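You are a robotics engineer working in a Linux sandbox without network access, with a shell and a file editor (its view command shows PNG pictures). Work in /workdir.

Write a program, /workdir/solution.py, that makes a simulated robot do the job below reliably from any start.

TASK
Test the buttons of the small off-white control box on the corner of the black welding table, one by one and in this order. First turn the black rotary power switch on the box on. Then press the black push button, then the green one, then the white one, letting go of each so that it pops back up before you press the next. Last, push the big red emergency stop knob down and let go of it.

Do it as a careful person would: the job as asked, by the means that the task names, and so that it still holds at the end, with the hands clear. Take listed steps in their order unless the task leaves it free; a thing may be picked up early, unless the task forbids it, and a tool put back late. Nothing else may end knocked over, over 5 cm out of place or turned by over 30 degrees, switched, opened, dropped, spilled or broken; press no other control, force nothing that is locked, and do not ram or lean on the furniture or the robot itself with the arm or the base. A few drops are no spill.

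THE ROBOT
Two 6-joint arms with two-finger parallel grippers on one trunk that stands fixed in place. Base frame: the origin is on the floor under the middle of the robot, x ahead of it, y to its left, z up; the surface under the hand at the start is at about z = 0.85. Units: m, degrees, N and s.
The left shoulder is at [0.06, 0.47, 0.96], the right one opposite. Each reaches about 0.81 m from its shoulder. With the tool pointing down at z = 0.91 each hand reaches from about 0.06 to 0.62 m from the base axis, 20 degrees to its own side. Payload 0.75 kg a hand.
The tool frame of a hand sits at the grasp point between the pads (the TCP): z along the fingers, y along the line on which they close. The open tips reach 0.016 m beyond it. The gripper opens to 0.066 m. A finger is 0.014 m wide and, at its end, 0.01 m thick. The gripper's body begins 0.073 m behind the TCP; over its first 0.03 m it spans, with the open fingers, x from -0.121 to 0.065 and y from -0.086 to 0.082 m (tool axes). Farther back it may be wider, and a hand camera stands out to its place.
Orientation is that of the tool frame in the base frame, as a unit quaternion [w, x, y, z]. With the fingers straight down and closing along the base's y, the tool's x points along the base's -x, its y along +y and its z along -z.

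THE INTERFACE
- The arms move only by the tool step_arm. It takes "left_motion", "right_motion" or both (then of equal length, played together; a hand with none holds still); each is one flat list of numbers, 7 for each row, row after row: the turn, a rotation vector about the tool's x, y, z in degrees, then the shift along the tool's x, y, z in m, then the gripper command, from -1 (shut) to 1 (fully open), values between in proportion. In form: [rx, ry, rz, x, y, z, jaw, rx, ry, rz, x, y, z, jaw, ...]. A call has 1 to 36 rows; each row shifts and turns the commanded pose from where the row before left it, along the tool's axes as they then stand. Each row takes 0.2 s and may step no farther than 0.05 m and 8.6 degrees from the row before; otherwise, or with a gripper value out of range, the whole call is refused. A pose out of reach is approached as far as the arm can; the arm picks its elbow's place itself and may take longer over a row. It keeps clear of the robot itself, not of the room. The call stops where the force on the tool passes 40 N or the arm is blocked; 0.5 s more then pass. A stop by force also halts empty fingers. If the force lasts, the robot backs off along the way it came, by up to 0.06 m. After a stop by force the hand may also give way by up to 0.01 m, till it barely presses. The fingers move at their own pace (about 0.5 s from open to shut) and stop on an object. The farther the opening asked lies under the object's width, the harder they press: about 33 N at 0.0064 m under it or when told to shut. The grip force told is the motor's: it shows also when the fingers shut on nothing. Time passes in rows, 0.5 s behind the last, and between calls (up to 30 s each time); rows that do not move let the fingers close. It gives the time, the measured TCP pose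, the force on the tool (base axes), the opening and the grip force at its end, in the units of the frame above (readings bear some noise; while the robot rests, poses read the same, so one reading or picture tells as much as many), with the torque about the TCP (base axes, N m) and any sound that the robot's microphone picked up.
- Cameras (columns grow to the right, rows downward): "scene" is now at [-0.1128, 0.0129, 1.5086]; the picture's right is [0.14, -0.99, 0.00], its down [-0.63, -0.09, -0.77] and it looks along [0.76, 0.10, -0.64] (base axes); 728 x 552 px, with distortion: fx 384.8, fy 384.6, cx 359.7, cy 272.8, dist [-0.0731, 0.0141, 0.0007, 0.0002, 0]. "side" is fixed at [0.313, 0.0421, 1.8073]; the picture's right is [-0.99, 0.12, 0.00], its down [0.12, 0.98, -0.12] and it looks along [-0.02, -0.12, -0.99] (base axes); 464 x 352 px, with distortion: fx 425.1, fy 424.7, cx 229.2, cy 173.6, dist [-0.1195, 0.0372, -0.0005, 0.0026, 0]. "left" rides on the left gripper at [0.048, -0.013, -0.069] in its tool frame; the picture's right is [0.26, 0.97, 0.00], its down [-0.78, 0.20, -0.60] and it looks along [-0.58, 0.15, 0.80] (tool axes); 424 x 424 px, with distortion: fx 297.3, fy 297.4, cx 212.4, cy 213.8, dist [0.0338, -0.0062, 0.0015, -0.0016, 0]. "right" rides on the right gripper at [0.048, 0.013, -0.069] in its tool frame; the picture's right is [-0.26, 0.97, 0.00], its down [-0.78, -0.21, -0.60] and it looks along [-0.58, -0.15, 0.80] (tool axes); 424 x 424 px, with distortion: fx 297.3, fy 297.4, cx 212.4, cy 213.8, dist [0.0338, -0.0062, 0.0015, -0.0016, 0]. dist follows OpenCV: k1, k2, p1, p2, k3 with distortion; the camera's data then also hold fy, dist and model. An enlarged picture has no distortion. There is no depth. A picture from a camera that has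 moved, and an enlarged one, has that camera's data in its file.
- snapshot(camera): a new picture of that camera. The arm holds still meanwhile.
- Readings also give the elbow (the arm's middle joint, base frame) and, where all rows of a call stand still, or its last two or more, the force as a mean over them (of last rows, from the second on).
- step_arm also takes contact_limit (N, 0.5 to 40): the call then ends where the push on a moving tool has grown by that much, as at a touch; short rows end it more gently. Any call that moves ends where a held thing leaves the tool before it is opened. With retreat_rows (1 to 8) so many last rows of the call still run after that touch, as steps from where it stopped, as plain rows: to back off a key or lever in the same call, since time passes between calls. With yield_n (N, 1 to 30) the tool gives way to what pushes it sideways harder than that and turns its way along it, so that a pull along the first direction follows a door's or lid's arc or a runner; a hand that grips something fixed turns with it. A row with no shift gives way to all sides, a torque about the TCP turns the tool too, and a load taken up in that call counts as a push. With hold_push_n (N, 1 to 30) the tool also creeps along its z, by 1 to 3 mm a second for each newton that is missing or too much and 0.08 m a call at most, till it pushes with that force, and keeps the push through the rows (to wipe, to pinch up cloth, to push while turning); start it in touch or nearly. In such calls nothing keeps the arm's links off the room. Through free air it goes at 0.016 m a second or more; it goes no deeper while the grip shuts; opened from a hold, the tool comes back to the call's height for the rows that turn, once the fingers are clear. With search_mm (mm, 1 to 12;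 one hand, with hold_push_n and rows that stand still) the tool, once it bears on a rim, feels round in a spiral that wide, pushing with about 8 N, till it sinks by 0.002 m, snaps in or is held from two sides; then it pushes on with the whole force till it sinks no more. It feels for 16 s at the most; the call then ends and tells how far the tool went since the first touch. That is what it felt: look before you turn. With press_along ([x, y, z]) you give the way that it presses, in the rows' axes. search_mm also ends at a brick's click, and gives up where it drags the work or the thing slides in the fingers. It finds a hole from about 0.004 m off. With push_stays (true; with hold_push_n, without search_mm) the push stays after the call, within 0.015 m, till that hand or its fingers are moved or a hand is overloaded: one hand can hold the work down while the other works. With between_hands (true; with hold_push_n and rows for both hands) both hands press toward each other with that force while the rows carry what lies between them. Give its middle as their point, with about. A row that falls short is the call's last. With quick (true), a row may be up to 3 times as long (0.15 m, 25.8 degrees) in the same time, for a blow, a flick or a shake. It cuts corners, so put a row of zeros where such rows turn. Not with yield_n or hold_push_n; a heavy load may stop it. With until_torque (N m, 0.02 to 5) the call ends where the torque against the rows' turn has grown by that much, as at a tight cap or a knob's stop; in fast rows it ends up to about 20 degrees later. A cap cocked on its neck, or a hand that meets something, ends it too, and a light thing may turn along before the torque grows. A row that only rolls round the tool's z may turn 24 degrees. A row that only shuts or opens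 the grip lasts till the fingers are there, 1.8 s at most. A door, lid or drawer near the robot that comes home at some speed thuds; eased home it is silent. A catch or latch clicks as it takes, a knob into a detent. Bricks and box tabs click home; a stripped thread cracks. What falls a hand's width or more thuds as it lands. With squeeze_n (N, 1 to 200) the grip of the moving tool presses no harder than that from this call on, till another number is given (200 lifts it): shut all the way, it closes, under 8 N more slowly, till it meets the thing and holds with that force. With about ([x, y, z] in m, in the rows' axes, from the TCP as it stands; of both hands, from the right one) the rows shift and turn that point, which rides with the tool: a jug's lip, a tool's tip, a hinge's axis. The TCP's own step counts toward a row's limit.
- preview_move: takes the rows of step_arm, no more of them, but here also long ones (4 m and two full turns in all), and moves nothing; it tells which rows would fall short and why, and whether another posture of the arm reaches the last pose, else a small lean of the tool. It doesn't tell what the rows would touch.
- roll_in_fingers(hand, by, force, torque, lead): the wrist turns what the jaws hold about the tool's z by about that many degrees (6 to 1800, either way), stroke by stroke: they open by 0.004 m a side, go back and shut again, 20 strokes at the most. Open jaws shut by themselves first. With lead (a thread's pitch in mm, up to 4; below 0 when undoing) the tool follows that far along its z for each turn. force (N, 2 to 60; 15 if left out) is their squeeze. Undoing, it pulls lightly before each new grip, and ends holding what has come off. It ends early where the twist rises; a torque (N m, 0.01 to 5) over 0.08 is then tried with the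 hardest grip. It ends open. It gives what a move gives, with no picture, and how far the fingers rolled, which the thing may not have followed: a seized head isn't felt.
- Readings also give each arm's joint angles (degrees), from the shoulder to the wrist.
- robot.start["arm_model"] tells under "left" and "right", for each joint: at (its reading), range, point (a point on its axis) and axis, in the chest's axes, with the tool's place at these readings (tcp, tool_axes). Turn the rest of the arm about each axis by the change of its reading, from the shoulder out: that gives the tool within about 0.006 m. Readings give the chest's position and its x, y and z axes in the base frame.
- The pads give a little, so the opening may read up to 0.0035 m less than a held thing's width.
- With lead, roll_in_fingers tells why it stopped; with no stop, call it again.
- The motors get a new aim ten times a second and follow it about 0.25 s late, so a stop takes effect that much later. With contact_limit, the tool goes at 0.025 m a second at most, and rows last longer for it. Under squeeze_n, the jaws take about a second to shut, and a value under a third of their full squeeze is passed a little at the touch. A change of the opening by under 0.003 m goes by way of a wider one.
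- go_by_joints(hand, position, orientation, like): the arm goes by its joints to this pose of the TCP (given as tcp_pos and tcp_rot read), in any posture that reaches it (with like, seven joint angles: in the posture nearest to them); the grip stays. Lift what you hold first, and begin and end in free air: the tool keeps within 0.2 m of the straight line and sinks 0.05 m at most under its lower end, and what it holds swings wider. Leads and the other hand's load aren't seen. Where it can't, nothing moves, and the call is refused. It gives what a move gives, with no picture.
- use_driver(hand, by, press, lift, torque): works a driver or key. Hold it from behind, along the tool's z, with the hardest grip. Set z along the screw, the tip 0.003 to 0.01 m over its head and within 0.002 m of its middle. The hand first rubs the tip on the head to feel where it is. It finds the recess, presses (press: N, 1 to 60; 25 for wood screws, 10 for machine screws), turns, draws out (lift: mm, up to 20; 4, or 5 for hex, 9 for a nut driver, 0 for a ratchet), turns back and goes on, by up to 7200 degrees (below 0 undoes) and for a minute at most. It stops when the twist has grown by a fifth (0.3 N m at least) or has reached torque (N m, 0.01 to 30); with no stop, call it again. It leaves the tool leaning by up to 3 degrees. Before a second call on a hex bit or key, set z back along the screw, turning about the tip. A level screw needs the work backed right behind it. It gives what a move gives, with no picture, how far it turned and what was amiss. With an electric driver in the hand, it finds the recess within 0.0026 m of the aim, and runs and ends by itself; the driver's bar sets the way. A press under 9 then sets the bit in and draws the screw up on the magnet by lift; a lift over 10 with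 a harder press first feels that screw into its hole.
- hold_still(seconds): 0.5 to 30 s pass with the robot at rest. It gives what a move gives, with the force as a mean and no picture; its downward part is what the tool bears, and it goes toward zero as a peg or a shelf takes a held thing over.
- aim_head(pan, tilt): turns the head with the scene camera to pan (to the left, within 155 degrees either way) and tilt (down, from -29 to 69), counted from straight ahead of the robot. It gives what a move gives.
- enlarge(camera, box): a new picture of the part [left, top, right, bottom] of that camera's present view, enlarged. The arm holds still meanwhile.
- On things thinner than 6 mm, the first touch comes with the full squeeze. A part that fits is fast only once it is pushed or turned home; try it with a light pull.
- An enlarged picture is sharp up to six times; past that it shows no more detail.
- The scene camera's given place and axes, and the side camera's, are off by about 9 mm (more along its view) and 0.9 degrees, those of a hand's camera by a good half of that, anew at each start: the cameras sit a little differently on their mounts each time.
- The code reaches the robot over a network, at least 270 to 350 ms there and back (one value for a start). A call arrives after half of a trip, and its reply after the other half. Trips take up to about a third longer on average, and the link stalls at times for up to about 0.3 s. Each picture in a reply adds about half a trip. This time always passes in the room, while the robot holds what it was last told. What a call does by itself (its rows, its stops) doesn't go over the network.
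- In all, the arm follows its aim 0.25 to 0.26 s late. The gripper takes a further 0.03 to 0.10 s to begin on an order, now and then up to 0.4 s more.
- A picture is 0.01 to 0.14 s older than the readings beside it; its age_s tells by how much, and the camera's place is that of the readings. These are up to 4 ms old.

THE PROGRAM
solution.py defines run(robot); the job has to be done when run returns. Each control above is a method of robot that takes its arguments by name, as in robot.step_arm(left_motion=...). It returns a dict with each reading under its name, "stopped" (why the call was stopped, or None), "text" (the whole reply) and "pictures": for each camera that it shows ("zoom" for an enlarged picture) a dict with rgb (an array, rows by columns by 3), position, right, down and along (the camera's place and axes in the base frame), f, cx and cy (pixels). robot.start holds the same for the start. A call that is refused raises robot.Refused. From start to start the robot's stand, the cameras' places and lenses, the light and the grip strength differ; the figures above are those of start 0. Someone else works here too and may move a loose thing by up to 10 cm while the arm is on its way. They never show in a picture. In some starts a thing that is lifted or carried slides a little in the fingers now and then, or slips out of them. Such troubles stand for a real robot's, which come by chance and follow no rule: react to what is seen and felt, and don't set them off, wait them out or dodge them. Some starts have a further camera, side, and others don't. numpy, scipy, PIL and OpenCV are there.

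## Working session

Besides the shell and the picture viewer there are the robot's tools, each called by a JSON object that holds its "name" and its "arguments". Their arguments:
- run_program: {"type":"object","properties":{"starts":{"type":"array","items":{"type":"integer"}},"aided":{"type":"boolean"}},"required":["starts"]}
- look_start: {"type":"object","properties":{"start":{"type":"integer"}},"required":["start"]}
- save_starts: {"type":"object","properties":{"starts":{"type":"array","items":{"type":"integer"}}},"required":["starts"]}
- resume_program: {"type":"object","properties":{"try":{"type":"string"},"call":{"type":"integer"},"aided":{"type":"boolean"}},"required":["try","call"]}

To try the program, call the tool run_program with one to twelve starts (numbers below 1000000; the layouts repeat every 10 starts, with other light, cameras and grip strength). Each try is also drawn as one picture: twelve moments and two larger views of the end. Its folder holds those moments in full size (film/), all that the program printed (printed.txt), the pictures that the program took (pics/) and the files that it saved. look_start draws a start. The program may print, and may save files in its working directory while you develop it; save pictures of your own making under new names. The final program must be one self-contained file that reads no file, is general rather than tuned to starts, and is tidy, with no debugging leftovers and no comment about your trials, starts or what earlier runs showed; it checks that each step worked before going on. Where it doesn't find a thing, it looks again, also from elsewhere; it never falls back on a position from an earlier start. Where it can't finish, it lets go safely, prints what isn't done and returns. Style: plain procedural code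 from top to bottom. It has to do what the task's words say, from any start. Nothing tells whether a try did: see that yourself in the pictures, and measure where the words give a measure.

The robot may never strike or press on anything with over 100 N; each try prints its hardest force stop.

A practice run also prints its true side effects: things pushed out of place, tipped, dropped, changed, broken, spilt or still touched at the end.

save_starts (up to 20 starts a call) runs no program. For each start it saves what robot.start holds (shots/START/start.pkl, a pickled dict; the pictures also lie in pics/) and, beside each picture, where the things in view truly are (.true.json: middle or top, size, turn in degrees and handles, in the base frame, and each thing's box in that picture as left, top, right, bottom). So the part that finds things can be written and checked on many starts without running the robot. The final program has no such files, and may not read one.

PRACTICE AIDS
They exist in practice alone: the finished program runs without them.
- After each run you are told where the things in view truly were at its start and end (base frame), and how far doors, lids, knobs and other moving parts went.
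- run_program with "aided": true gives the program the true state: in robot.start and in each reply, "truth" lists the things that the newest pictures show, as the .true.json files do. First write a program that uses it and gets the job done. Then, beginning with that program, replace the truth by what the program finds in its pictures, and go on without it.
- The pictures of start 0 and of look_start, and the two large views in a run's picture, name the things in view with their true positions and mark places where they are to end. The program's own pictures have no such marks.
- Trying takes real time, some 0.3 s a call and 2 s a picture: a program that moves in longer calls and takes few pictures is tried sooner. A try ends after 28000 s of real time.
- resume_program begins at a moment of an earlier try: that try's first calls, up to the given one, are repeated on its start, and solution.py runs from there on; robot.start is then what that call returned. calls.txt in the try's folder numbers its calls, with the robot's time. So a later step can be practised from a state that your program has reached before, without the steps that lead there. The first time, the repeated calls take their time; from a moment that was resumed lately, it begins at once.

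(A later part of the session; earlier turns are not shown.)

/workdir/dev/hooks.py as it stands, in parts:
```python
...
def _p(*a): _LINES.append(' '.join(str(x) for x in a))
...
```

```bash
cd /workdir && python dev/rep.py 013 | grep -v fingers; cat runs/013*/trace.txt | grep fingers | sed 's/.* q //' | awk '{printf "%s ",$1; if(NR%3==0) printf "| "}'
```

```text
== 013_start1001 scene True [490.8 114.9 904.9] 0.2
  looks l0.95 l0.95 l0.77 l0.87 l0.99 l0.87 l0.93 l0.91 r0.97 r0.94 r0.92 r0.96 blade ['0.0', '90.0']
  change at turn [[-0.7, 0.2, -0.3]] later 0.4
  grip [[-0.3, 0.9, 12.5], [-0.0, 0.7, 12.5]] w 0.0096 33.3 Tz ['-0.01', '0.44']
  bottoms [[-53.7, 6.6, 3.8], [-55.0, -43.2, 3.5], [-54.8, -93.6, 3.7], [1.6, -171.5, 31.4]]
  maxF 36 stops [] end 116.7
== 013_start1007 scene True [498.9 105.7 906.7] 1.6
  looks l0.94 l0.94 l0.80 l0.88 l1.00 l0.87 l0.92 l0.85 r0.97 r0.92 r0.90 r0.97 blade ['0.0', '91.0']
  change at turn [[0.1, 1.6, 0.3]] later 1.4
  grip [[1.2, -0.2, 14.0], [1.2, -0.2, 14.1]] w 0.0095 30.2 Tz ['-0.09', '0.09']
  bottoms [[-54.8, 7.6, 3.6], [-54.8, -43.6, 2.2], [-55.4, -93.0, 4.0], [-0.0, -171.7, 31.8]]
  maxF 36 stops [] end 117.0
== 013_start1010 scene True [445.6  40.5 899.5] 1.3
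  looks l0.94 l0.97 l0.82 l0.91 l0.99 l0.91 l0.87 r0.98 r0.99 r0.99 r0.96 r0.94 blade ['0.0', '90.0']
  change at turn [[0.4, 0.3, 0.3]] later 1.5
  grip [[0.0, 0.5, 14.7], [1.7, -1.2, 15.1]] w 0.0087 28.8 Tz ['0.01', '0.41']
  bottoms [[-54.3, 6.5, 3.7], [-55.3, -43.4, 3.6], [-54.9, -92.5, 4.7], [-0.0, -172.8, 30.5]]
  maxF 29 stops [] end 117.0
== 013_start1011 scene True [498.3 127.1 909.5] 0.6
  looks l0.93 l0.95 l0.75 l0.88 l0.99 l0.81 l0.81 l0.92 r0.97 r0.94 r0.90 r0.93 blade ['0.0', '90.0']
  change at turn [[0.5, -0.3, 0.3]] later 0.3
  grip [[-0.3, 0.3, 11.7], [0.5, -0.1, 11.9]] w 0.0097 32.6 Tz ['-0.02', '0.38']
  bottoms [[-54.4, 7.0, 4.8], [-55.3, -43.6, 4.7], [-54.9, -94.0, 4.7], [0.7, -171.4, 30.0]]
  maxF 37 stops [] end 132.7
== 013_start1012 scene True [454.5 108.7 918.3] 0.9
  looks l0.94 l0.95 l0.76 l0.90 l0.98 l0.88 l0.79 l0.93 r0.94 r0.97 r0.99 r0.94 blade ['0.0', '90.0']
  change at turn [[2.0, 0.1, -0.2]] later 1.1
  grip [[0.7, -0.2, 12.6], [2.3, -1.8, 12.9]] w 0.009 33.3 Tz ['-0.1', '0.09']
  bottoms [[-54.1, 6.9, 3.6], [-55.5, -43.6, 2.2], [-55.3, -93.1, 3.8], [1.2, -171.9, 31.3]]
  maxF 33 stops [] end 121.8
== 013_start1013 scene True [448.   48.7 893.8] 0.8
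  looks l0.94 l0.93 l0.78 l0.91 l0.97 l0.87 l0.92 r0.97 r0.98 r0.99 r0.96 r0.94 blade ['0.0', '90.0']
  change at turn [[-1.1, -0.5, 0.1]] later 1.3
  grip [[-0.6, 0.2, 11.5], [-0.9, 0.5, 11.5]] w 0.0095 27.8 Tz ['0.02', '0.41']
  bottoms [[-53.9, 6.5, 4.4], [-57.1, -41.4, 3.1], [-54.8, -92.1, 4.7], [0.5, -171.9, 31.4]]
  maxF 33 stops [] end 114.3
== 013_start1014 scene True [498.9 107.7 896.2] 0.7
  looks l0.94 l0.96 l0.75 l0.85 l0.99 l0.89 l0.92 l0.81 r0.96 r0.96 r0.92 r0.97 blade ['0.0', '90.0']
  change at turn [[-0.8, 0.4, -0.1]] later 0.9
  grip [[0.7, 0.8, 13.1], [1.2, 0.4, 13.3]] w 0.0096 33.5 Tz ['-0.03', '0.47']
  bottoms [[-54.7, 7.2, 3.5], [-56.2, -43.0, 3.2], [-52.8, -95.1, 3.2], [0.3, -172.7, 30.9]]
  maxF 37 stops [] end 130.0
== 013_start1015 scene True [435.1 108.3 893.2] -0.3
  looks l0.86 l0.95 l0.90 l0.90 l0.97 l0.88 l0.89 l0.93 r0.98 r0.98 r0.99 r0.94 blade ['0.0', '91.0']
  change at turn [[-0.7, 1.7, 0.0]] later 0.6
  grip [[0.5, -0.1, 13.2], [-0.9, 1.7, 13.2]] w 0.0088 32.6 Tz ['-0.1', '0.14']
  bottoms [[-54.4, 6.2, 3.9], [-54.0, -44.4, 3.7], [-54.7, -94.3, 4.0], [0.7, -172.5, 30.3]]
  maxF 34 stops [] end 125.7
== 013_start1016 scene True [445.3  44.2 902.8] -0.5
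  looks l0.91 l0.95 l0.82 l0.89 l0.99 l0.87 l0.92 r0.99 r0.98 r0.98 r0.97 r0.95 blade ['-1.0', '89.0']
  change at turn [[-1.5, 1.2, -0.3]] later 0.7
  grip [[0.5, 0.1, 11.1], [-0.5, 0.9, 10.8]] w 0.0096 33.2 Tz ['-0.16', '0.06']
  bottoms [[-54.2, 7.3, 4.4], [-55.3, -43.7, 4.7], [-55.4, -92.7, 4.2], [-0.0, -171.7, 30.4]]
  maxF 32 stops [] end 117.2
== 013_start1017 scene True [498.8 127.5 902.5] 0.5
  looks l0.94 l0.97 l0.77 l0.89 l0.99 l0.89 l0.94 l0.92 r0.97 r0.96 r0.94 r0.95 blade ['-1.0', '90.0']
  change at turn [[-0.9, 1.7, -0.0]] later 0.4
  grip [[0.1, 0.8, 10.1], [0.8, 0.5, 10.3]] w 0.0094 33.4 Tz ['-0.18', '0.13']
  bottoms [[-55.9, 6.8, 4.6], [-54.0, -44.7, 4.6], [-55.5, -93.4, 6.2], [0.3, -171.1, 31.3]]
  maxF 36 stops [] end 117.7
0.26 0.82 0.96 | 0.19 0.60 0.79 | 0.19 0.75 0.93 | 0.02 0.67 0.87 | 0.37 0.88 0.92 | 0.55 0.77 0.86 | 0.20 0.85 0.97 | 0.00 0.69 0.86 | 0.22 0.82 0.88 | 0.23 0.81 0.90 | 0.26 0.87 0.87 | 0.62 0.84 0.90 | 0.28 0.79 0.89 | 0.24 0.78 0.95 | 0.56 0.85 0.87 | 0.25 0.80 0.90 | 0.18 0.77 0.77 | 0.65 0.77 0.86 | 0.33 0.94 0.95 | 0.20 0.85 0.93 | 
```

```bash
cd /workdir && cat > dev/faults2.py <<'EOF'

# ======== injected faults
WRIST_REACH = 0.558
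_look2, _m = look_from_above, {'n': 0}
def look_from_above(job, arm, spot, *a):
    o = _look2(job, arm, spot, *a)
    _m['n'] += 1
    bias = {1: (0, 0, -0.009), 5: (0, 0, 0.012), 6: (0.017, 0, 0), 8: (0, 0, -0.012)}.get(_m['n'])
    if bias: job['origin'] = job['origin'] + bias; _p('FAULT bias', bias)
    return o
EOF
cat dev/main.py dev/hooks.py dev/faults2.py > solution.py; python -c "import solution"
```

```text
(no output)
```

{"name": "run_program", "arguments": {"starts": [10,11], "aided": true}}

```text
start 10: the program ran to its end; ended at 149 s after 115 calls; force stops 0; side effects: none; picture: runs/014_start10/film.png
truly, at the start (base frame, m): axis power switch middle [0.44, 0.055, 0.915], turned to 0.0 degrees (shut 0.0, open 90.0); axis near button middle [0.385, 0.062, 0.91], slid to -0.0 (shut 0.0, open 0.004); axis home button middle [0.385, 0.012, 0.91], slid to -0.0 (shut 0.0, open 0.004); axis far button middle [0.385, -0.038, 0.91], slid to -0.0 (shut 0.0, open 0.004); emergency stop knob middle [0.44, -0.117, 0.932], slid to 0.0 (shut 0.0, open 0.007)
truly, at the end (base frame, m): axis power switch middle [0.44, 0.055, 0.915], turned to 90.0 degrees (shut 0.0, open 90.0); axis near button middle [0.385, 0.062, 0.91], slid to -0.0 (shut 0.0, open 0.004); axis home button middle [0.385, 0.012, 0.91], slid to -0.0 (shut 0.0, open 0.004); axis far button middle [0.385, -0.038, 0.91], slid to -0.0 (shut 0.0, open 0.004); emergency stop knob middle [0.44, -0.117, 0.925], slid to 0.007 (shut 0.0, open 0.007)
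truly, parts that move: axis power switch turns from 0 (shut) to 90 (open) degrees: 0 at the start, 0 to 90 on the way, 90 at the end; axis near button slides from 0 (shut) to 4 (open) mm: -0 at the start, -0 to 4 on the way, -0 at the end; axis home button slides from 0 (shut) to 4 (open) mm: -0 at the start, -0 to 4 on the way, -0 at the end; axis far button slides from 0 (shut) to 4 (open) mm: -0 at the start, -0 to 4 on the way, -0 at the end; emergency stop knob slides from 0 (shut) to 7 (open) mm: 0 at the start, 0 to 7 on the way, 7 at the end; axis carriage slides from 0 (shut) to 1300 (open) mm: -196.1 at the start, -196.2 to -189 on the way, -189 at the end
done: power switch
done: black button
done: green button
done: white button
done: emergency stop

start 11: the program ran to its end; ended at 153 s after 116 calls; force stops 0; side effects: none; picture: runs/014_start11/film.png
truly, at the start (base frame, m): axis power switch middle [0.49, 0.105, 0.915], turned to 0.0 degrees (shut 0.0, open 90.0); axis near button middle [0.435, 0.112, 0.91], slid to -0.0 (shut 0.0, open 0.004); axis home button middle [0.435, 0.062, 0.91], slid to -0.0 (shut 0.0, open 0.004); axis far button middle [0.435, 0.012, 0.91], slid to -0.0 (shut 0.0, open 0.004); emergency stop knob middle [0.49, -0.067, 0.932], slid to 0.0 (shut 0.0, open 0.007)
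truly, at the end (base frame, m): axis power switch middle [0.49, 0.105, 0.915], turned to 90.0 degrees (shut 0.0, open 90.0); axis near button middle [0.435, 0.112, 0.91], slid to -0.0 (shut 0.0, open 0.004); axis home button middle [0.435, 0.062, 0.91], slid to -0.0 (shut 0.0, open 0.004); axis far button middle [0.435, 0.012, 0.91], slid to -0.0 (shut 0.0, open 0.004); emergency stop knob middle [0.49, -0.067, 0.925], slid to 0.007 (shut 0.0, open 0.007)
truly, parts that move: axis power switch turns from 0 (shut) to 90 (open) degrees: 0 at the start, 0 to 90 on the way, 90 at the end; axis near button slides from 0 (shut) to 4 (open) mm: -0 at the start, -0 to 4 on the way, -0 at the end; axis home button slides from 0 (shut) to 4 (open) mm: -0 at the start, -0 to 4 on the way, -0 at the end; axis far button slides from 0 (shut) to 4 (open) mm: -0 at the start, -0 to 4 on the way, -0 at the end; emergency stop knob slides from 0 (shut) to 7 (open) mm: 0 at the start, 0 to 7 on the way, 7 at the end; axis carriage slides from 0 (shut) to 1300 (open) mm: -196.2 at the start, -196.2 to -147.2 on the way, -147.2 at the end
done: power switch
done: black button
done: green button
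done: white button
done: emergency stop
```

```bash
cd /workdir && for k in 10 11; do echo == $k; sed 's/the force on the tool passed its limit.*measured one//; s/ d \[[^]]*\] \[[^]]*\]//; s/F \[[^,]*,[^,]*,/Fz [/; s/ elb [0-9.]*//; s/ origin.*lean/ lean/' runs/014_start$k/trace.txt | awk '/step/{ if ($0 ~ /click|STOP/ || $0 ~ /w 0\.0(0[4-9]|[12])/) print; else {match($0,/Fz \[ *-?[0-9.]+/); f=substr($0,RSTART+4,RLENGTH-4)+0; if (f>15) print}; next} !/fingers/' | cut -c1-150; done
```

```text
== 10
scene True [434.5  49.5 891.1] 0.9
  look l q 0.93 tip [-36.2 -17.  114.1] lean [ 1.8 -0.9  1.1] 
  look l q 0.94 tip [-79.5 -15.3  85.6] lean [ 2.1 -0.6  1. ] 
  look l q 0.82 tip [-62.1  -5.5  76.6] lean [ 2.  -0.5  1. ] 
  look l q 0.85 tip [-1.2  0.6 61.7] lean [ 2.  -0.8  1. ] 
FAULT bias (0, 0, -0.009)
  blade 0.0
  step l 22.8 -> tip [ 1.5  0.8 17.5] Fz [ 16.3] 18 Tz -0.08 w 0.0336 1.3   [-0.0, -0.0, -0.0, -0.0, 0.0]
  step l 23.9 -> tip [ 1.4  0.8 17.6] Fz [ 18.6] 20 Tz -0.17 w 0.0332 0.9   [-0.0, -0.0, -0.0, -0.0, 0.0]
  look l q 0.86 tip [-1.3 -1.5 57.2] lean [ 2.  -0.9  1. ] 
  blade 0.0
  step l 37.0 -> tip [ 0.3  0.1 13.9] Fz [ 1.3] 2 Tz -0.05 w 0.0101 25.1   [-0.0, -0.0, -0.0, -0.0, 0.0]
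  step l 40.7 -> tip [-0.2 -0.2 14. ] Fz [ 0.5] 6 Tz 0.29 w 0.0106 24.7  click [90.0, -0.0, -0.0, -0.0, 0.0]
  look l q 0.99 tip [ 1.9 -1.3 61. ] lean [1.7 0.  0.7] 
  blade 90.0
PRESS ((-0.055, 0.007), 0.008, 0.004)
  look l q 0.88 tip [-52.4   8.2  63.7] lean [ 2.  -0.6  1. ] 
  step l 67.3 -> tip [-54.1   6.8   3.5] Fz [ 13.9] 16 Tz -0.01 w 0.0 19.4  click [90.0, 4.0, -0.0, -0.0, 0.0]
  step l 68.3 -> tip [-53.9   6.8   3.4] Fz [ 19.7] 21 Tz 0.03 w 0.0 19.2   [90.0, 4.0, -0.0, -0.0, 0.0, -196.1]
PRESS ((-0.055, -0.043), 0.008, 0.004)
  look l q 0.85 tip [-52.9 -30.8  66.7] lean [ 1.9 -0.6  0.9] 
FAULT bias (0, 0, 0.012)
  step l 89.0 -> tip [-54.6 -44.1  -6.9] Fz [ 10.8] 11 Tz -0.01 w 0.0 19.0  click [90.0, -0.0, 4.0, -0.0, 0.0]
  step l 90.1 -> tip [-54.4 -44.2  -7.4] Fz [ 18.3] 19 Tz 0.0 w 0.0 19.7   [90.0, -0.0, 4.0, -0.0, 0.0]
PRESS ((-0.055, -0.093), 0.008, 0.004)
  look r q 0.98 tip [ -29.8 -162.6  128.7] lean [ 0.3 -0.2  0.5] 
  look r q 0.96 tip [ -82.4 -151.6   90.1] lean [ 0.4 -0.3  0.7] 
  look r q 0.97 tip [ -60.3 -144.    83.9] lean [ 0.2 -0.1  0.6] 
  look r q 0.97 tip [ -54.3 -137.4   59.5] lean [0.2 0.1 0.6] 
FAULT bias (0.017, 0, 0)
  step r 120.3 -> tip [-54.9 -91.8   6.4] Fz [ 8.3] 8 Tz 0.0 w 0.0 19.3  click [90.0, -0.0, -0.0, 4.0, 0.0]
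  step r 121.3 -> tip [-54.8 -91.9   3.6] Fz [ 16.2] 18 Tz 0.04 w 0.0 19.5   [90.0, -0.0, -0.0, 4.0, 0.0]
PRESS ((0.0, -0.172), 0.0375, 0.007)
  look r q 0.95 tip [  16.6 -167.3   84.8] lean [ 0.2 -1.1  0.5] 
  step r 141.8 -> tip [  -1.1 -171.7   32.9] Fz [ 3.8] 10 Tz 0.02 w 0.0 18.9  click [90.0, -0.0, -0.0, -0.0, 6.9]
== 11
scene True [470.4 113.4 906.5] 0.6
  look l q 0.85 tip [-50.5  -5.7 130. ] lean [ 0.9 -2.4 -3.1] 
  look l q 0.97 tip [-83.5 -19.1  81.2] lean [ 0.2 -1.8 -3.4] 
  look l q 0.83 tip [-56.9  -7.   80.3] lean [ 0.4 -2.  -3.4] 
  look l q 0.84 tip [ 0.4  1.  73. ] lean [ 1.1 -2.7 -3.2] 
FAULT bias (0, 0, -0.009)
  blade 0.0
  step l 24.2 -> tip [-2.7 -0.9 13.8] Fz [ 14.5] 16 Tz -0.12 w 0.0246 21.1   [-0.0, -0.0, -0.0, -0.0, 0.0]
  look l q 0.82 tip [-1.1 -0.4 57.5] lean [ 1.  -2.7 -3.3] 
  blade 0.0
  step l 41.6 -> tip [ 1.9  0.5 12. ] Fz [ -0.1] 3 Tz -0.1 w 0.012 20.8   [-0.0, -0.0, -0.0, -0.0, 0.0]
  step l 45.0 -> tip [ 2.3 -0.2 12.9] Fz [ 2.7] 7 Tz 0.22 w 0.0115 21.6  click [90.0, -0.0, -0.0, -0.0, 0.0]
  look l q 0.98 tip [ 0.6 -1.3 64.9] lean [ 1.  -3.2 -3.1] 
  blade 90.0
PRESS ((-0.055, 0.007), 0.008, 0.004)
  look l q 0.91 tip [-52.2   6.5  65.7] lean [ 0.3 -2.  -3.4] 
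  step l 70.0 -> tip [-54.3   7.    4.2] Fz [ 9.9] 11 Tz 0.01 w 0.0 15.6  click [90.0, 4.0, -0.0, -0.0, 0.0]
  step l 71.1 -> tip [-54.1   7.    3.8] Fz [ 19.6] 21 Tz -0.01 w 0.0 14.8   [90.0, 4.0, -0.0, -0.0, 0.0]
PRESS ((-0.055, -0.043), 0.008, 0.004)
  look l q 0.84 tip [-55.  -32.9  63.9] lean [ 0.4 -2.1 -3.5] 
FAULT bias (0, 0, 0.012)
  step l 93.2 -> tip [-54.4 -44.3  -6.9] Fz [ 10.3] 11 Tz -0.03 w 0.0002 16.5  click [90.0, -0.0, 4.0, -0.0, 0.0, -147.2]
  step l 94.3 -> tip [-53.9 -44.4  -7.7] Fz [ 19.4] 20 Tz 0.04 w 0.0002 17.1   [90.0, -0.0, 4.0, -0.0, 0.0]
PRESS ((-0.055, -0.093), 0.008, 0.004)
  look l q 0.86 tip [-54.1 -37.9  67.9] lean [ 0.4 -2.3 -3.5] 
FAULT bias (0.017, 0, 0)
  step l 112.7 -> tip [-54.6 -93.7   6.3] Fz [ 7.8] 9 Tz -0.02 w 0.0 16.0  click [90.0, -0.0, -0.0, 3.3, 0.0]
PRESS ((0.0, -0.172), 0.0375, 0.007)
  look r q 0.95 tip [ -18.9 -146.7  118.1] lean [ 2.1 -0.5  1.4] 
  look r q 0.89 tip [ -81.5 -151.1   85.5] lean [ 2.2 -0.2  1.7] 
  look r q 0.89 tip [ -55.3 -149.    87.9] lean [ 2.  -0.3  1.6] 
  look r q 0.98 tip [  -0.3 -171.9   84.5] lean [ 2.  -1.1  1.6] 
  step r 145.5 -> tip [   0.1 -172.5   32.5] Fz [ 8.3] 10 Tz -0.03 w 0.0 16.2  click [90.0, -0.0, -0.0, -0.0, 7.0]
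  step r 146.5 -> tip [   0.4 -172.3   31.1] Fz [ 17.0] 19 Tz 0.02 w 0.0 16.5   [90.0, -0.0, -0.0, -0.0, 7.0]
```

```bash
cd /workdir && cat -n dev/main.py
```

```text
     1	"""Tests the control box: power switch on, black, green and white button, emergency stop.
     2	
     3	The head camera finds the box. The working hand's camera then measures where its own
     4	fingertips are and, above each control, where the box lies, by fitting an outline model.
     5	"""
     6	import cv2
     7	import numpy as np
     8	from scipy.ndimage import map_coordinates
     9	from scipy.spatial.transform import Rotation
    10	
    11	# The box's frame has its origin where the switch's axis meets the face, x toward
    12	# the ON mark, y toward the OFF mark and z up. Lengths are in m, angles in degrees, forces in N.
    13	BUTTONS = {"black": (-0.055, 0.007), "green": (-0.055, -0.043), "white": (-0.055, -0.093)}
    14	BUTTON_TOP, BUTTON_TRAVEL = 0.008, 0.004
    15	KNOB, KNOB_TOP, KNOB_TRAVEL = (0.0, -0.172), 0.0375, 0.007
    16	BLADE_TOP, BLADE_GRIP, DIAL_TOP = 0.025, 0.013, 0.0062
    17	FACE_MIDDLE = np.array([-0.025, -0.085, 0.0])
    18	ROUGH_FACE_Z = 0.85 + 0.056
    19	
    20	TIP = np.array([0.0, 0.0, 0.016])
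    21	WRIST_TO_TIP, WRIST_REACH = 0.216, 0.59
    22	DOWN = np.diag([-1.0, 1.0, -1.0])
    23	SIDE = {"left": 1.0, "right": -1.0}
    24	HALF_OPEN, SHUT = 0.0, -1.0
    25	HOVER = 0.05
    26	LOOKOUTS = ((0, 0, 0), (-0.01, 0.015, 0.015), (0.01, -0.015, 0.03), (-0.02, 0.03, 0.05))
    27	FIRM_PUSH, HARDEST_PUSH = 18.0, 32.0
    28	
    29	
    30	class Trouble(Exception):
    31	    """A step could not be done."""
    32	
    33	
    34	# ---------------------------------------------------------------- shapes
    35	
    36	def turn(vector):
    37	    return Rotation.from_rotvec(vector).as_matrix()
    38	
    39	
    40	def yaw(degrees):
    41	    return turn([0.0, 0.0, np.radians(degrees)])
    42	
    43	
    44	def ring(centre, radius, z):
    45	    a = np.linspace(0, 2 * np.pi, 24, endpoint=False)
    46	    return np.c_[centre[0] + radius * np.cos(a), centre[1] + radius * np.sin(a), np.full(24, z)]
    47	
    48	
    49	def rectangle(x0, x1, y0, y1, z):
    50	    return np.array([[x, y, z] for x in np.linspace(x0, x1, 7) for y in np.linspace(y0, y1, 7)])
    51	
    52	
    53	def box_shapes(angle):
    54	    """The box's parts as convex clouds of points, with the switch turned by this angle."""
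    55	    shapes = {
    56	        "case": np.vstack([rectangle(-0.092, 0.042, -0.207, 0.037, 0.0),
    57	                           rectangle(-0.095, 0.045, -0.21, 0.04, -0.003),
    58	                           rectangle(-0.095, 0.045, -0.21, 0.04, -0.054)]),
    59	        "display": rectangle(-0.0165, 0.011, -0.1275, -0.043, 0.0005),
    60	        "collar": ring(KNOB, 0.03, 0.0),
    61	        "knob": np.vstack([ring(KNOB, radius, z) for radius, z in
    62	                           ((0.02, 0.0262), (0.02, 0.032), (0.0184, 0.034), (0.014, 0.0355), (0.007, 0.037))]),
    63	        "dial": np.vstack([ring((0, 0), 0.0157, z) for z in (0.0014, DIAL_TOP)]),
    64	        "blade": np.vstack([rectangle(-0.0038, 0.0038, -0.0155, 0.0155, z)
    65	                            for z in (0.006, BLADE_TOP)]) @ yaw(-angle).T,
    66	    }
    67	    for name in ("black", "green"):
    68	        shapes[name] = np.vstack([ring(BUTTONS[name], 0.0108, z) for z in (0.0024, 0.0075)])
    69	    return shapes
    70	
    71	
    72	def finger_shapes(width, whole=False):
    73	    """The two fingertips, or generous hulls of the whole fingers, in the tool's frame."""
    74	    points = [[x, y, 0.0168] for x in (-0.0026, 0.0077) for y in (0.0003, 0.0016)]
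    75	    points += [[x, y, -0.0102] for x, y in ((0.013, 0.0029), (-0.0131, 0.0029), (0.013, 0.0122), (-0.0097, 0.0122))]
    76	    if whole:
    77	        points += [[x, y, z] for x, z in ((0.014, -0.02), (-0.02, -0.02), (0.02, -0.05), (-0.03, -0.05))
    78	                   for y in (0.0, 0.03)]
    79	    points = np.array(points) + [0, width / 2, 0]
    80	    return {"one": points, "other": points * [1, -1, 1]}
    81	
    82	
    83	# ---------------------------------------------------------------- pictures
    84	
    85	def view_of(picture):
    86	    """An undistorted picture with its camera. In 'light', black and coloured parts are dark alike."""
    87	    k = np.array([[picture["f"], 0, picture["cx"]], [0, picture.get("fy", picture["f"]), picture["cy"]], [0, 0, 1.0]])
    88	    rgb = np.ascontiguousarray(picture["rgb"])
    89	    if "dist" in picture:
    90	        size = rgb.shape[1::-1]
    91	        maps = cv2.initUndistortRectifyMap(k, np.array(picture["dist"], float), None, k, size, cv2.CV_32FC1)
    92	        rgb = cv2.remap(rgb, *maps, cv2.INTER_LINEAR, borderMode=cv2.BORDER_REPLICATE)
    93	    axes = np.array([picture["right"], picture["down"], picture["along"]]).T
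    94	    return {"rgb": rgb, "light": cv2.GaussianBlur(rgb.min(axis=2).astype(np.float32), (0, 0), 0.8),
    95	            "f": k.diagonal()[:2], "centre": k[:2, 2], "position": np.array(picture["position"], float),
    96	            "axes": Rotation.from_matrix(axes).as_matrix()}
    97	
    98	
    99	def project(view, points):
   100	    return points[..., :2] / np.maximum(points[..., 2:], 0.01) * view["f"] + view["centre"]
   101	
   102	
   103	def sample(view, pixels):
   104	    return map_coordinates(view["light"], [pixels[..., 1], pixels[..., 0]], order=1, mode="nearest")
   105	
   106	
   107	def hulls_of(view, shapes, rot, shift):
   108	    """Each part's outline: its corners (camera frame), their pixels, and its sides' normals and lengths."""
   109	    hulls = {}
   110	    for name, points in shapes.items():
   111	        points = points @ rot.T + shift
   112	        points = points[points[:, 2] > 0.015]
   113	        if len(points) < 4:
   114	            continue
   115	        pixels = project(view, points)
   116	        order = cv2.convexHull(pixels.astype(np.float32), returnPoints=False)[:, 0]
   117	        sides = np.roll(pixels[order], -1, axis=0) - pixels[order]
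   118	        lengths = np.maximum(np.linalg.norm(sides, axis=1), 1e-6)
   119	        hulls[name] = (points[order], pixels[order], np.c_[sides[:, 1], -sides[:, 0]] / lengths[:, None], lengths)
   120	    return hulls
   121	
   122	
   123	def outside(hull, pixels):
   124	    """How far outside of an outline each pixel lies."""
   125	    return ((pixels[:, None] - hull[1]) * hull[2]).sum(axis=2).max(axis=1)
   126	
   127	
   128	def outline(view, shapes, rot, shift, covers=(), spacing=4.0):
   129	    """Visible points on the parts' outlines (camera frame), their normals toward the light side, their parts."""
   130	    hulls = hulls_of(view, shapes, rot, shift)
   131	    size = np.array(view["light"].shape[::-1])
   132	    found = [(np.zeros((0, 3)), np.zeros((0, 2)), np.zeros(0, str))]
   133	    for name, (corners, _, normals, lengths) in hulls.items():
   134	        ends = np.r_[0, np.cumsum(lengths)]
   135	        along = np.linspace(0, ends[-1], int(ends[-1] / spacing) + 1, endpoint=False)
   136	        side = np.searchsorted(ends, along, "right") - 1
   137	        share = ((along - ends[side]) / lengths[side])[:, None]
   138	        points = corners[side] * (1 - share) + np.roll(corners, -1, axis=0)[side] * share
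   139	        pixels = project(view, points)
   140	        seen = ((pixels > 5) & (pixels < size - 6)).all(axis=1)
   141	        if name == "case":
   142	            # Its lower edges lie in shadow; and it is the one part that is lighter than what is around it.
   143	            seen &= (points - shift) @ rot[:, 2] > -0.006
   144	            normals = -normals
   145	        for other in hulls.keys() - {name, "case"}:
   146	            seen &= outside(hulls[other], pixels) > 3
   147	        for cover in covers:
   148	            seen &= outside(cover, pixels) > 6
   149	        found.append((points[seen], normals[side][seen], np.full(seen.sum(), name)))
   150	    return [np.concatenate(column) for column in zip(*found)]
   151	
   152	
   153	def seek_edges(view, pixels, normals, reach):
   154	    """How far along each normal the best step from dark to light lies, and its height."""
   155	    offsets = np.arange(-reach - 1.0, reach + 1.5)
   156	    profile = sample(view, pixels[:, None] + normals[:, None] * offsets[:, None])
   157	    rise, offsets = profile[:, 2:] - profile[:, :-2], offsets[1:-1]
   158	    best = np.clip((rise * (1 - 0.5 * (offsets / reach) ** 2)).argmax(axis=1), 1, len(offsets) - 2)
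   159	    before, peak, after = (rise[np.arange(len(rise)), best + k] for k in (-1, 0, 1))
   160	    fine = np.clip(0.5 * (before - after) / np.minimum(before - 2 * peak + after, -1e-3), -1, 1)
   161	    return offsets[best] + fine, peak
   162	
   163	
   164	def slopes(view, points, normals):
   165	    """Pixels that an edge moves along its normal for each metre that its point moves."""
   166	    depth = points[:, 2:]
   167	    return np.c_[normals, -(normals * points[:, :2]).sum(axis=1, keepdims=True) / depth] * view["f"][0] / depth
   168	
   169	
   170	def contrast(view, pixels, normals, gap):
   171	    step = sample(view, pixels + gap * normals) - sample(view, pixels - gap * normals)
   172	    return np.clip(step, -80, 80).sum(axis=-1)
   173	
   174	
   175	def fit_box(view, shapes, rot, shift, pivot, covers, spread, reaches):
   176	    """Moves the model onto the picture's edges, by about spread (degrees, m) at most.
   177	
   178	    Gives its pose in the camera's frame and the share of its edges that the picture bears out.
   179	    """
   180	    prior = np.repeat([np.radians(spread[0]), spread[1]], 3) ** -2.0
   181	    moved = np.zeros(6)
   182	    for reach in reaches:
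   183	        points, normals, names = outline(view, shapes, rot, shift, covers)
   184	        if len(points) < 40:
   185	            return rot, shift, 0.0
   186	        miss, rise = seek_edges(view, project(view, points), normals, reach)
   187	        slope = slopes(view, points, normals)
   188	        jacobian = np.c_[np.cross(points - pivot, slope), slope]
   189	        trust = np.clip(rise / 25, 0, 1) * np.where(names == "case", 0.5, 1.0) / (2.0 * reach)
   190	        change = np.zeros(6)
   191	        for scale in (1.0, 0.5, 0.3, 0.3):
   192	            weights = trust / (1 + ((miss - jacobian @ change) / (scale * reach)) ** 2)
   193	            change = np.linalg.solve(jacobian.T @ (jacobian * weights[:, None]) + np.diag(prior),
   194	                                     jacobian.T @ (weights * miss) - prior * moved)
   195	        moved += change
   196	        rot, shift = turn(change[:3]) @ rot, turn(change[:3]) @ (shift - pivot) + pivot + change[3:]
   197	    agree = (abs(miss - jacobian @ change) < 1.5) & (rise > 10)
   198	    enough_parts = sum(agree[names == name].sum() >= 8 for name in shapes) >= 3
   199	    return rot, shift, float(agree.mean() * enough_parts)
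   200	
   201	
   202	def match_box(view, shapes, rot, shift, pivot, covers, spread):
   203	    """Fits the box from its expected pose and, failing that, from the likeliest shifts across the picture."""
   204	    best = fit_box(view, shapes, rot, shift, pivot, covers, spread, (16, 12, 8, 5, 3, 3))
   205	    points, normals, _ = outline(view, shapes, rot, shift, covers, spacing=8.0)
   206	    steps = np.linspace(-2 * spread[1], 2 * spread[1], 33)
   207	    shifts = np.array([[x, y, 0.0] for x in steps for y in steps])
   208	    scores = contrast(view, project(view, points + shifts[:, None]), normals, 7)
   209	    for _ in range(6):
   210	        if best[2] > 0.85:
   211	            break
   212	        pick = shifts[scores.argmax()]
   213	        scores[np.linalg.norm(shifts - pick, axis=1) < 0.4 * spread[1]] = -np.inf
   214	        trial = fit_box(view, shapes, rot, shift + pick, pivot, covers, spread, (24, 16, 12, 8, 5, 3, 3))
   215	        if trial[2] > best[2] + 0.05:
   216	            best = trial
   217	    return best
   218	
   219	
   220	def finger_edges(view, width, rot, shift):
   221	    points, normals, names = outline(view, finger_shapes(width), rot, shift, spacing=3.0)
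   222	    near_tip = (points - shift) @ rot[:, 2] > -0.008
   223	    return points[near_tip], normals[near_tip], names[near_tip]
   224	
   225	
   226	def fit_fingers(view, width, rot, shift):
   227	    """Where the tool truly sits before its camera, and the share of the fingertips' edges that bear it out."""
   228	    steps = np.arange(-0.016, 0.0161, 0.001)
   229	    shifts = np.array([[x, y, z] for x in steps for y in steps for z in 1.5 * steps[::3]])
   230	    points, normals, _ = finger_edges(view, width, rot, shift)
   231	    shift = shift + shifts[contrast(view, project(view, points[::2] + shifts[:, None]), normals[::2], 4).argmax()]
   232	    for reach in (8, 6, 4, 3, 3):
   233	        points, normals, names = finger_edges(view, width, rot, shift)
   234	        miss, rise = seek_edges(view, project(view, points), normals, reach)
   235	        slope = slopes(view, points, normals)
   236	        weights = np.clip((rise - 15) / 25, 0, 1) / (1 + (miss / (0.4 * reach)) ** 2)
   237	        shift = shift + np.linalg.solve(slope.T @ (slope * weights[:, None]) + 1e5 * np.eye(3),
   238	                                        slope.T @ (weights * miss))
   239	    agree = (abs(miss) < 1.5) & (rise > 20)
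   240	    return shift, min(agree[names == name].mean() for name in ("one", "other"))
   241	
   242	
   243	def blade_angle(view, rot, shift):
   244	    """How far the white mark on the switch is turned from OFF toward ON; None if it can't be made out."""
   245	    angles = np.arange(-15.0, 105.1)
   246	    mark = np.array([[0.0, y, BLADE_TOP] for y in np.linspace(0.0065, 0.0135, 6)])
   247	    scores = []
   248	    for angle in angles:
   249	        left, middle, right = (sample(view, project(view, (mark + [x, 0, 0]) @ (rot @ yaw(-angle)).T + shift))
   250	                               for x in (-0.0026, 0.0, 0.0026))
   251	        scores.append(np.mean(middle - np.maximum(left, right)))
   252	    return float(angles[np.argmax(scores)]) if max(scores) > 25 else None
   253	
   254	
   255	def blobs(mask):
   256	    count, _, stats, centres = cv2.connectedComponentsWithStats(mask.astype(np.uint8))
   257	    return [centres[i] for i in sorted(range(1, count), key=lambda i: -stats[i, 4]) if stats[i, 4] >= 6][:25]
   258	
   259	
   260	def box_guesses(view):
   261	    """Rough poses of the box, from each red spot beside yellow that has a green spot at the right distance."""
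   262	    white = np.maximum(np.percentile(view["rgb"], 92, axis=(0, 1)), 1)
   263	    balanced = np.clip(view["rgb"] * white.mean() / white, 0, 255).astype(np.uint8)
   264	    hue, saturation, value = np.moveaxis(cv2.cvtColor(balanced, cv2.COLOR_RGB2HSV), 2, 0)
   265	    red = ((hue < 8) | (hue > 170)) & (saturation > 110) & (value > 70)
   266	    yellow = (hue > 15) & (hue < 38) & (saturation > 90) & (value > 70)
< truncated lines 268-316 >
...	
   316	
   317	def step(job, arm, shift=(0, 0, 0), spin=(0, 0, 0), pace=0.02, rest=0):
   318	    """Shifts the tool (base axes) and turns it (tool axes, radians) in one call, and listens for a click."""
   319	    axes = tool_pose(job["reading"], arm["hand"])[1]
   320	    shift, spin = np.array(shift, float), np.array(spin, float)
   321	    count = int(np.clip(np.ceil(max(np.linalg.norm(shift) / pace, np.degrees(np.linalg.norm(spin)) / 7)), 1, 32))
   322	    rows = [[*np.degrees(spin) / count, *(axes @ turn(spin * k / count)).T @ shift / count, arm["jaw"]]
   323	            for k in range(count)]
   324	    rows += [[0, 0, 0, 0, 0, 0, arm["jaw"]]] * rest
   325	    job["reading"] = job["robot"].step_arm(**{arm["hand"] + "_motion": np.ravel(rows).tolist()})
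   326	    job["clicked"] = job["clicked"] or "click" in str(job["reading"].get("heard"))
   327	
   328	
   329	def set_jaws(job, arm, jaw):
   330	    arm["jaw"] = jaw
   331	    step(job, arm, rest=3)
   332	
   333	
   334	def move_tool(job, arm, goal, goal_axes, pace):
   335	    position, axes = tool_pose(job["reading"], arm["hand"])
   336	    step(job, arm, goal - position, Rotation.from_matrix(axes.T @ goal_axes).as_rotvec(), pace)
   337	
   338	
   339	def working_axes(job, arm, tip, heading):
   340	    """Tool axes, as they will read, that point down at a place of the box; tilted as far as the reach needs it."""
   341	    outward = job["origin"] + job["rot"] @ tip - arm["shoulder"]
   342	    hinge = np.array([outward[1], -outward[0], 0.0]) / np.hypot(*outward[:2])
   343	    for tilt in range(41):
   344	        axes = arm["lean"].T @ turn(hinge * np.radians(tilt)) @ job["rot"] @ yaw(heading) @ DOWN
   345	        if np.linalg.norm(outward - WRIST_TO_TIP * axes[:, 2]) < WRIST_REACH:
   346	            return axes
   347	    raise Trouble("the box is out of reach")
   348	
   349	
   350	def hover(job, arm, tip, heading):
   351	    """Takes the fingertips through free air to a place above the box."""
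   352	    tip = np.array(tip, float)
   353	    axes = working_axes(job, arm, tip, heading)
   354	    for _ in range(4):
   355	        move_tool(job, arm, job["origin"] + job["rot"] @ tip - axes @ TIP, axes, pace=0.025)
   356	        miss = tip_place(job, arm) - tip
   357	        twist = Rotation.from_matrix(axes.T @ tool_pose(job["reading"], arm["hand"])[1]).magnitude()
   358	        if np.hypot(*miss[:2]) < 0.015 and abs(miss[2]) < 0.022 and twist < np.radians(6):
   359	            return
   360	    raise Trouble("the hand does not get above the box")
   361	
   362	
   363	def rise(job, arm, height):
   364	    """Lifts the fingertips straight up, to about this height over the face."""
   365	    for _ in range(6):
   366	        gap = height - tip_place(job, arm)[2]
   367	        if gap < 0.012:
   368	            return
   369	        step(job, arm, (0, 0, gap))
   370	    raise Trouble("the hand does not come up from the box")
   371	
   372	
   373	def sink(job, arm, spot, height):
   374	    """Lowers the fingertips along a spot's vertical. The joints' friction can double a step, so it goes by halves."""
   375	    for _ in range(20):
   376	        miss = np.r_[spot, height] - tip_place(job, arm)
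   377	        if miss[2] > -0.002:
   378	            return np.hypot(*miss[:2]) < 0.005
   379	        if push_of(job, arm) > FIRM_PUSH:
   380	            return False
   381	        step(job, arm, job["rot"] @ np.r_[0.7 * miss[:2], min(-0.003, 0.45 * miss[2])], pace=0.01)
   382	    return False
   383	
   384	
   385	def park(job, arm):
   386	    """Takes a hand that is clear of the box to its own side."""
   387	    goal = arm["shoulder"] + [0.23, -0.06 * SIDE[arm["hand"]], 0.2]
   388	    for _ in range(3):
   389	        if np.linalg.norm(tool_pose(job["reading"], arm["hand"])[0] - goal) < 0.08:
   390	            return
   391	        move_tool(job, arm, goal, yaw(arm["heading"]) @ DOWN, pace=0.035)
   392	
   393	
   394	# ---------------------------------------------------------------- finding
   395	
   396	def box_in_picture(job, picture):
   397	    """Takes the box's pose from a picture of the head or side camera, if it shows there."""
   398	    view = view_of(picture)
   399	    for rot, origin in box_guesses(view):
   400	        rot, shift = view["axes"].T @ rot, view["axes"].T @ (origin - view["position"])
   401	        rot, shift, fit = fit_box(view, box_shapes(job["angle"]), rot, shift, shift + rot @ FACE_MIDDLE,
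   402	                                  (), (1.5, 0.02), (8, 6, 4, 3, 3))
   403	        if fit > 0.6:
   404	            across = view["axes"] @ rot[:, 1]
   405	            job["rot"] = yaw(np.degrees(np.arctan2(-across[0], across[1])))
   406	            job["origin"] = view["position"] + view["axes"] @ shift
   407	            return True
   408	    return False
   409	
   410	
   411	def find_box(job):
   412	    """Looks for the box with the hands out of the way, turning the head if need be."""
   413	    robot = job["robot"]
   414	    for arm in job["arms"]:
   415	        park(job, arm)
   416	    for camera in ("scene", "side"):
   417	        if camera in robot.start["pictures"] and box_in_picture(job, robot.snapshot(camera=camera)["pictures"][camera]):
   418	            return
   419	    for tilt in (45, 60, 30):
   420	        for pan in (0, 35, -35):
   421	            job["reading"] = robot.aim_head(pan=pan, tilt=tilt)
   422	            if box_in_picture(job, robot.snapshot(camera="scene")["pictures"]["scene"]):
   423	                return
   424	    raise Trouble("the control box is not to be seen")
   425	
   426	
   427	def hand_view(job, arm):
   428	    return view_of(job["robot"].snapshot(camera=arm["hand"])["pictures"][arm["hand"]])
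   429	
   430	
   431	def locate(job, arm, view, spread):
   432	    """Fits the box in a hand's picture and corrects its place and the hand's lean. Gives the fit, or None."""
   433	    axes = view["axes"] @ arm["rot"]
   434	    read_tip = view["position"] + view["axes"] @ arm["mount"] + axes @ TIP
   435	    seen_tip = arm["true_mount"] + arm["rot"] @ TIP
   436	    rot = arm["rot"] @ (arm["lean"] @ axes).T @ job["rot"]
   437	    shift = seen_tip - rot @ job["rot"].T @ (read_tip - job["origin"])
   438	    fingers = finger_shapes(width_of(job, arm), whole=True)
   439	    covers = hulls_of(view, fingers, arm["rot"], arm["true_mount"]).values()
   440	    rot, shift, fit = match_box(view, box_shapes(job["angle"]), rot, shift, seen_tip, covers, spread)
   441	    if fit < 0.65:
   442	        return None
   443	    job["origin"] = read_tip - job["rot"] @ rot.T @ (seen_tip - shift)
   444	    arm["lean"] = job["rot"] @ rot.T @ arm["rot"] @ axes.T
   445	    return rot, shift
   446	
   447	
   448	def survey(job, arm):
   449	    """Looks at the box from above, and measures the fingertips against its light face. Tells whether both worked.
   450	
   451	    The dark fingers stand still in the hand's pictures, so the lightest of several pictures shows their outline.
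   452	    """
   453	    arm["jaw"] = HALF_OPEN
   454	    y = FACE_MIDDLE[1] + 0.07 * SIDE[arm["hand"]]
   455	    backdrop, looks, measured = 0.0, 0, False
   456	    for x, dy in ((-0.03, 0), (-0.085, 0), (-0.055, 0.01), (-0.02, -0.015), (-0.07, -0.025), (-0.04, 0.03)):
   457	        hover(job, arm, (x, y + dy, 0.085 if looks else 0.12), arm["heading"])
   458	        view = hand_view(job, arm)
   459	        backdrop = np.maximum(backdrop, view["light"])
   460	        mount, fit = fit_fingers({**view, "light": backdrop}, width_of(job, arm), arm["rot"], arm["mount"])
   461	        if fit > 0.7:
   462	            arm["true_mount"], measured = mount, True
   463	        if locate(job, arm, view, (4.0, 0.01 if looks else 0.025)):
   464	            looks += 1
   465	            if measured and looks >= 3:
   466	                return True
   467	    return False
   468	
   469	
   470	def get_bearings(job, arm):
   471	    """Surveys the box with a hand's camera; if that fails, searches for the box anew and surveys it again."""
   472	    if not survey(job, arm):
   473	        find_box(job)
   474	        if not survey(job, arm):
   475	            raise Trouble("the hand's camera does not make out the box and the fingertips")
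   476	
   477	
   478	def take_arm(job, spot):
   479	    """Gives the arm nearest to a spot of the box, ready above the box, with the other one parked."""
   480	    place = job["origin"] + job["rot"] @ np.r_[spot, 0.0]
   481	    arm, other = sorted(job["arms"], key=lambda arm: np.linalg.norm(arm["shoulder"] - place))
   482	    if arm is not job["arm"]:
   483	        park(job, other)
   484	        job["arm"] = arm
   485	        get_bearings(job, arm)
   486	    return arm
   487	
   488	
   489	def look_from_above(job, arm, spot, height, heading, skip=0):
   490	    """Hovers over a spot, or beside it if the view is poor. Gives the view and the box's pose in it."""
   491	    arm["jaw"] = HALF_OPEN
   492	    for attempt in range(2):
   493	        if attempt:
   494	            get_bearings(job, arm)
   495	        for dx, dy, dz in LOOKOUTS[skip:]:
   496	            hover(job, arm, (spot[0] + dx, spot[1] + dy * SIDE[arm["hand"]], height + dz), heading)
   497	            view = hand_view(job, arm)
   498	            pose = locate(job, arm, view, (2.0, 0.005 + 0.3 * dz))
   499	            if pose:
   500	                return (view, *pose)
   501	    raise Trouble("the hand's camera does not make out the control")
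   502	
   503	
   504	# ---------------------------------------------------------------- the job
   505	
   506	def read_switch(job, arm):
   507	    """Looks at the switch with the jaws set to its expected angle, and gives the angle that is seen."""
   508	    heading = arm["heading"] - job["angle"]
   509	    for skip in range(len(LOOKOUTS)):
   510	        angle = blade_angle(*look_from_above(job, arm, (0, 0), BLADE_TOP + 0.04, heading, skip))
   511	        if angle is not None:
   512	            return 0.0 if angle < 10 else 90.0 if angle > 83 else angle
   513	    raise Trouble("the switch's mark is not to be made out")
   514	
   515	
   516	def turn_blade(job, arm):
   517	    """Grips the switch's blade from above, turns it clockwise till it clicks in, lets go and rises."""
   518	    if sink(job, arm, (0, 0), BLADE_GRIP):
   519	        for _ in range(8):
   520	            if tip_place(job, arm)[2] > DIAL_TOP + 0.002:
   521	                break
   522	            step(job, arm, (0, 0, 0.003))
   523	        set_jaws(job, arm, SHUT)
   524	        if 0.004 < width_of(job, arm) < 0.016:
   525	            job["angle"], job["clicked"] = 90.0, False
   526	            goal = working_axes(job, arm, np.array([0, 0, BLADE_TOP + 0.04]), arm["heading"] - 91)
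   527	            for _ in range(5):
   528	                roll = Rotation.from_matrix(tool_pose(job["reading"], arm["hand"])[1].T @ goal).as_rotvec()[2]
   529	                if job["clicked"] or roll < np.radians(1):
   530	                    break
   531	                step(job, arm, spin=(0, 0, roll))
   532	        set_jaws(job, arm, HALF_OPEN)
   533	    rise(job, arm, BLADE_TOP + 0.035)
   534	
   535	
   536	def switch_on(job):
   537	    """Turns the switch till its mark is seen at ON."""
   538	    arm = take_arm(job, (0, 0))
   539	    for _ in range(8):
   540	        expected, job["angle"] = job["angle"], read_switch(job, arm)
   541	        if job["angle"] == 90:
   542	            return
   543	        if abs(job["angle"] - expected) < 10:
   544	            turn_blade(job, arm)
   545	    raise Trouble("the switch does not turn to ON")
   546	
   547	
   548	def push_down(job, arm, spot, bottom):
   549	    """Pushes on a control till it clicks or stands firm at its bottom height. Tells whether it got there."""
   550	    for _ in range(24):
   551	        step(job, arm, (0, 0, -0.005))
   552	        x, y, above = tip_place(job, arm) - np.r_[spot, bottom]
   553	        if np.hypot(x, y) > 0.01 or above < -0.015:
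   554	            return False
   555	        if job["clicked"] and above < 0.008:
   556	            step(job, arm, (0, 0, -0.007))
   557	            return True
   558	        if push_of(job, arm) > FIRM_PUSH and above < 0.003:
   559	            return above > -0.003
   560	        if push_of(job, arm) > HARDEST_PUSH:
   561	            return False
   562	    return False
   563	
   564	
   565	def press(job, spot, top, travel):
   566	    """Presses a control all the way down with the shut fingertips, and lifts them off it."""
   567	    arm = take_arm(job, spot)
   568	    side = SIDE[arm["hand"]]
   569	    # The camera looks away from its arm's side, so it has enough of the box in view only from that side.
   570	    lookout = (spot[0], side * max(side * spot[1], side * FACE_MIDDLE[1] + 0.05))
   571	    for attempt in range(3):
   572	        if attempt:
   573	            get_bearings(job, arm)
   574	        look_from_above(job, arm, lookout, top + HOVER, arm["heading"])
   575	        hover(job, arm, (*spot, top + HOVER), arm["heading"])
   576	        set_jaws(job, arm, SHUT)
   577	        job["clicked"] = False
   578	        pressed = sink(job, arm, spot, top + 0.012) and push_down(job, arm, spot, top - travel)
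   579	        rise(job, arm, top + HOVER)
   580	        if pressed:
   581	            return
   582	    raise Trouble("it does not go down")
   583	
   584	
   585	def withdraw(job):
   586	    """Lets go, lifts the working hand and takes it away from the box."""
   587	    arm = job["arm"]
   588	    if arm is None:
   589	        return
   590	    if tip_place(job, arm)[2] < KNOB_TOP + 0.03:
   591	        if width_of(job, arm) > 0.003:
   592	            set_jaws(job, arm, HALF_OPEN)
   593	        step(job, arm, (0, 0, 0.08))
   594	    park(job, arm)
   595	
   596	
   597	def run(robot):
   598	    job = {"robot": robot, "reading": robot.start, "arms": [new_arm(robot.start, hand) for hand in SIDE],
   599	           "arm": None, "angle": 0.0, "clicked": False}
   600	    to_do = ["power switch", *(name + " button" for name in BUTTONS), "emergency stop"]
   601	    try:
   602	        if not box_in_picture(job, robot.start["pictures"]["scene"]):
   603	            find_box(job)
   604	        switch_on(job)
   605	        print("done:", to_do.pop(0))
   606	        for spot in BUTTONS.values():
   607	            press(job, spot, BUTTON_TOP, BUTTON_TRAVEL)
   608	            print("done:", to_do.pop(0))
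   609	        press(job, KNOB, KNOB_TOP, KNOB_TRAVEL)
   610	        print("done:", to_do.pop(0))
   611	    except (Trouble, robot.Refused) as trouble:
   612	        print(f"stopped at the {to_do[0]}: {trouble}. Not done: {', '.join(to_do)}")
   613	    try:
   614	        withdraw(job)
   615	    except robot.Refused as refusal:
   616	        print("the hand could not be taken away:", refusal)
```

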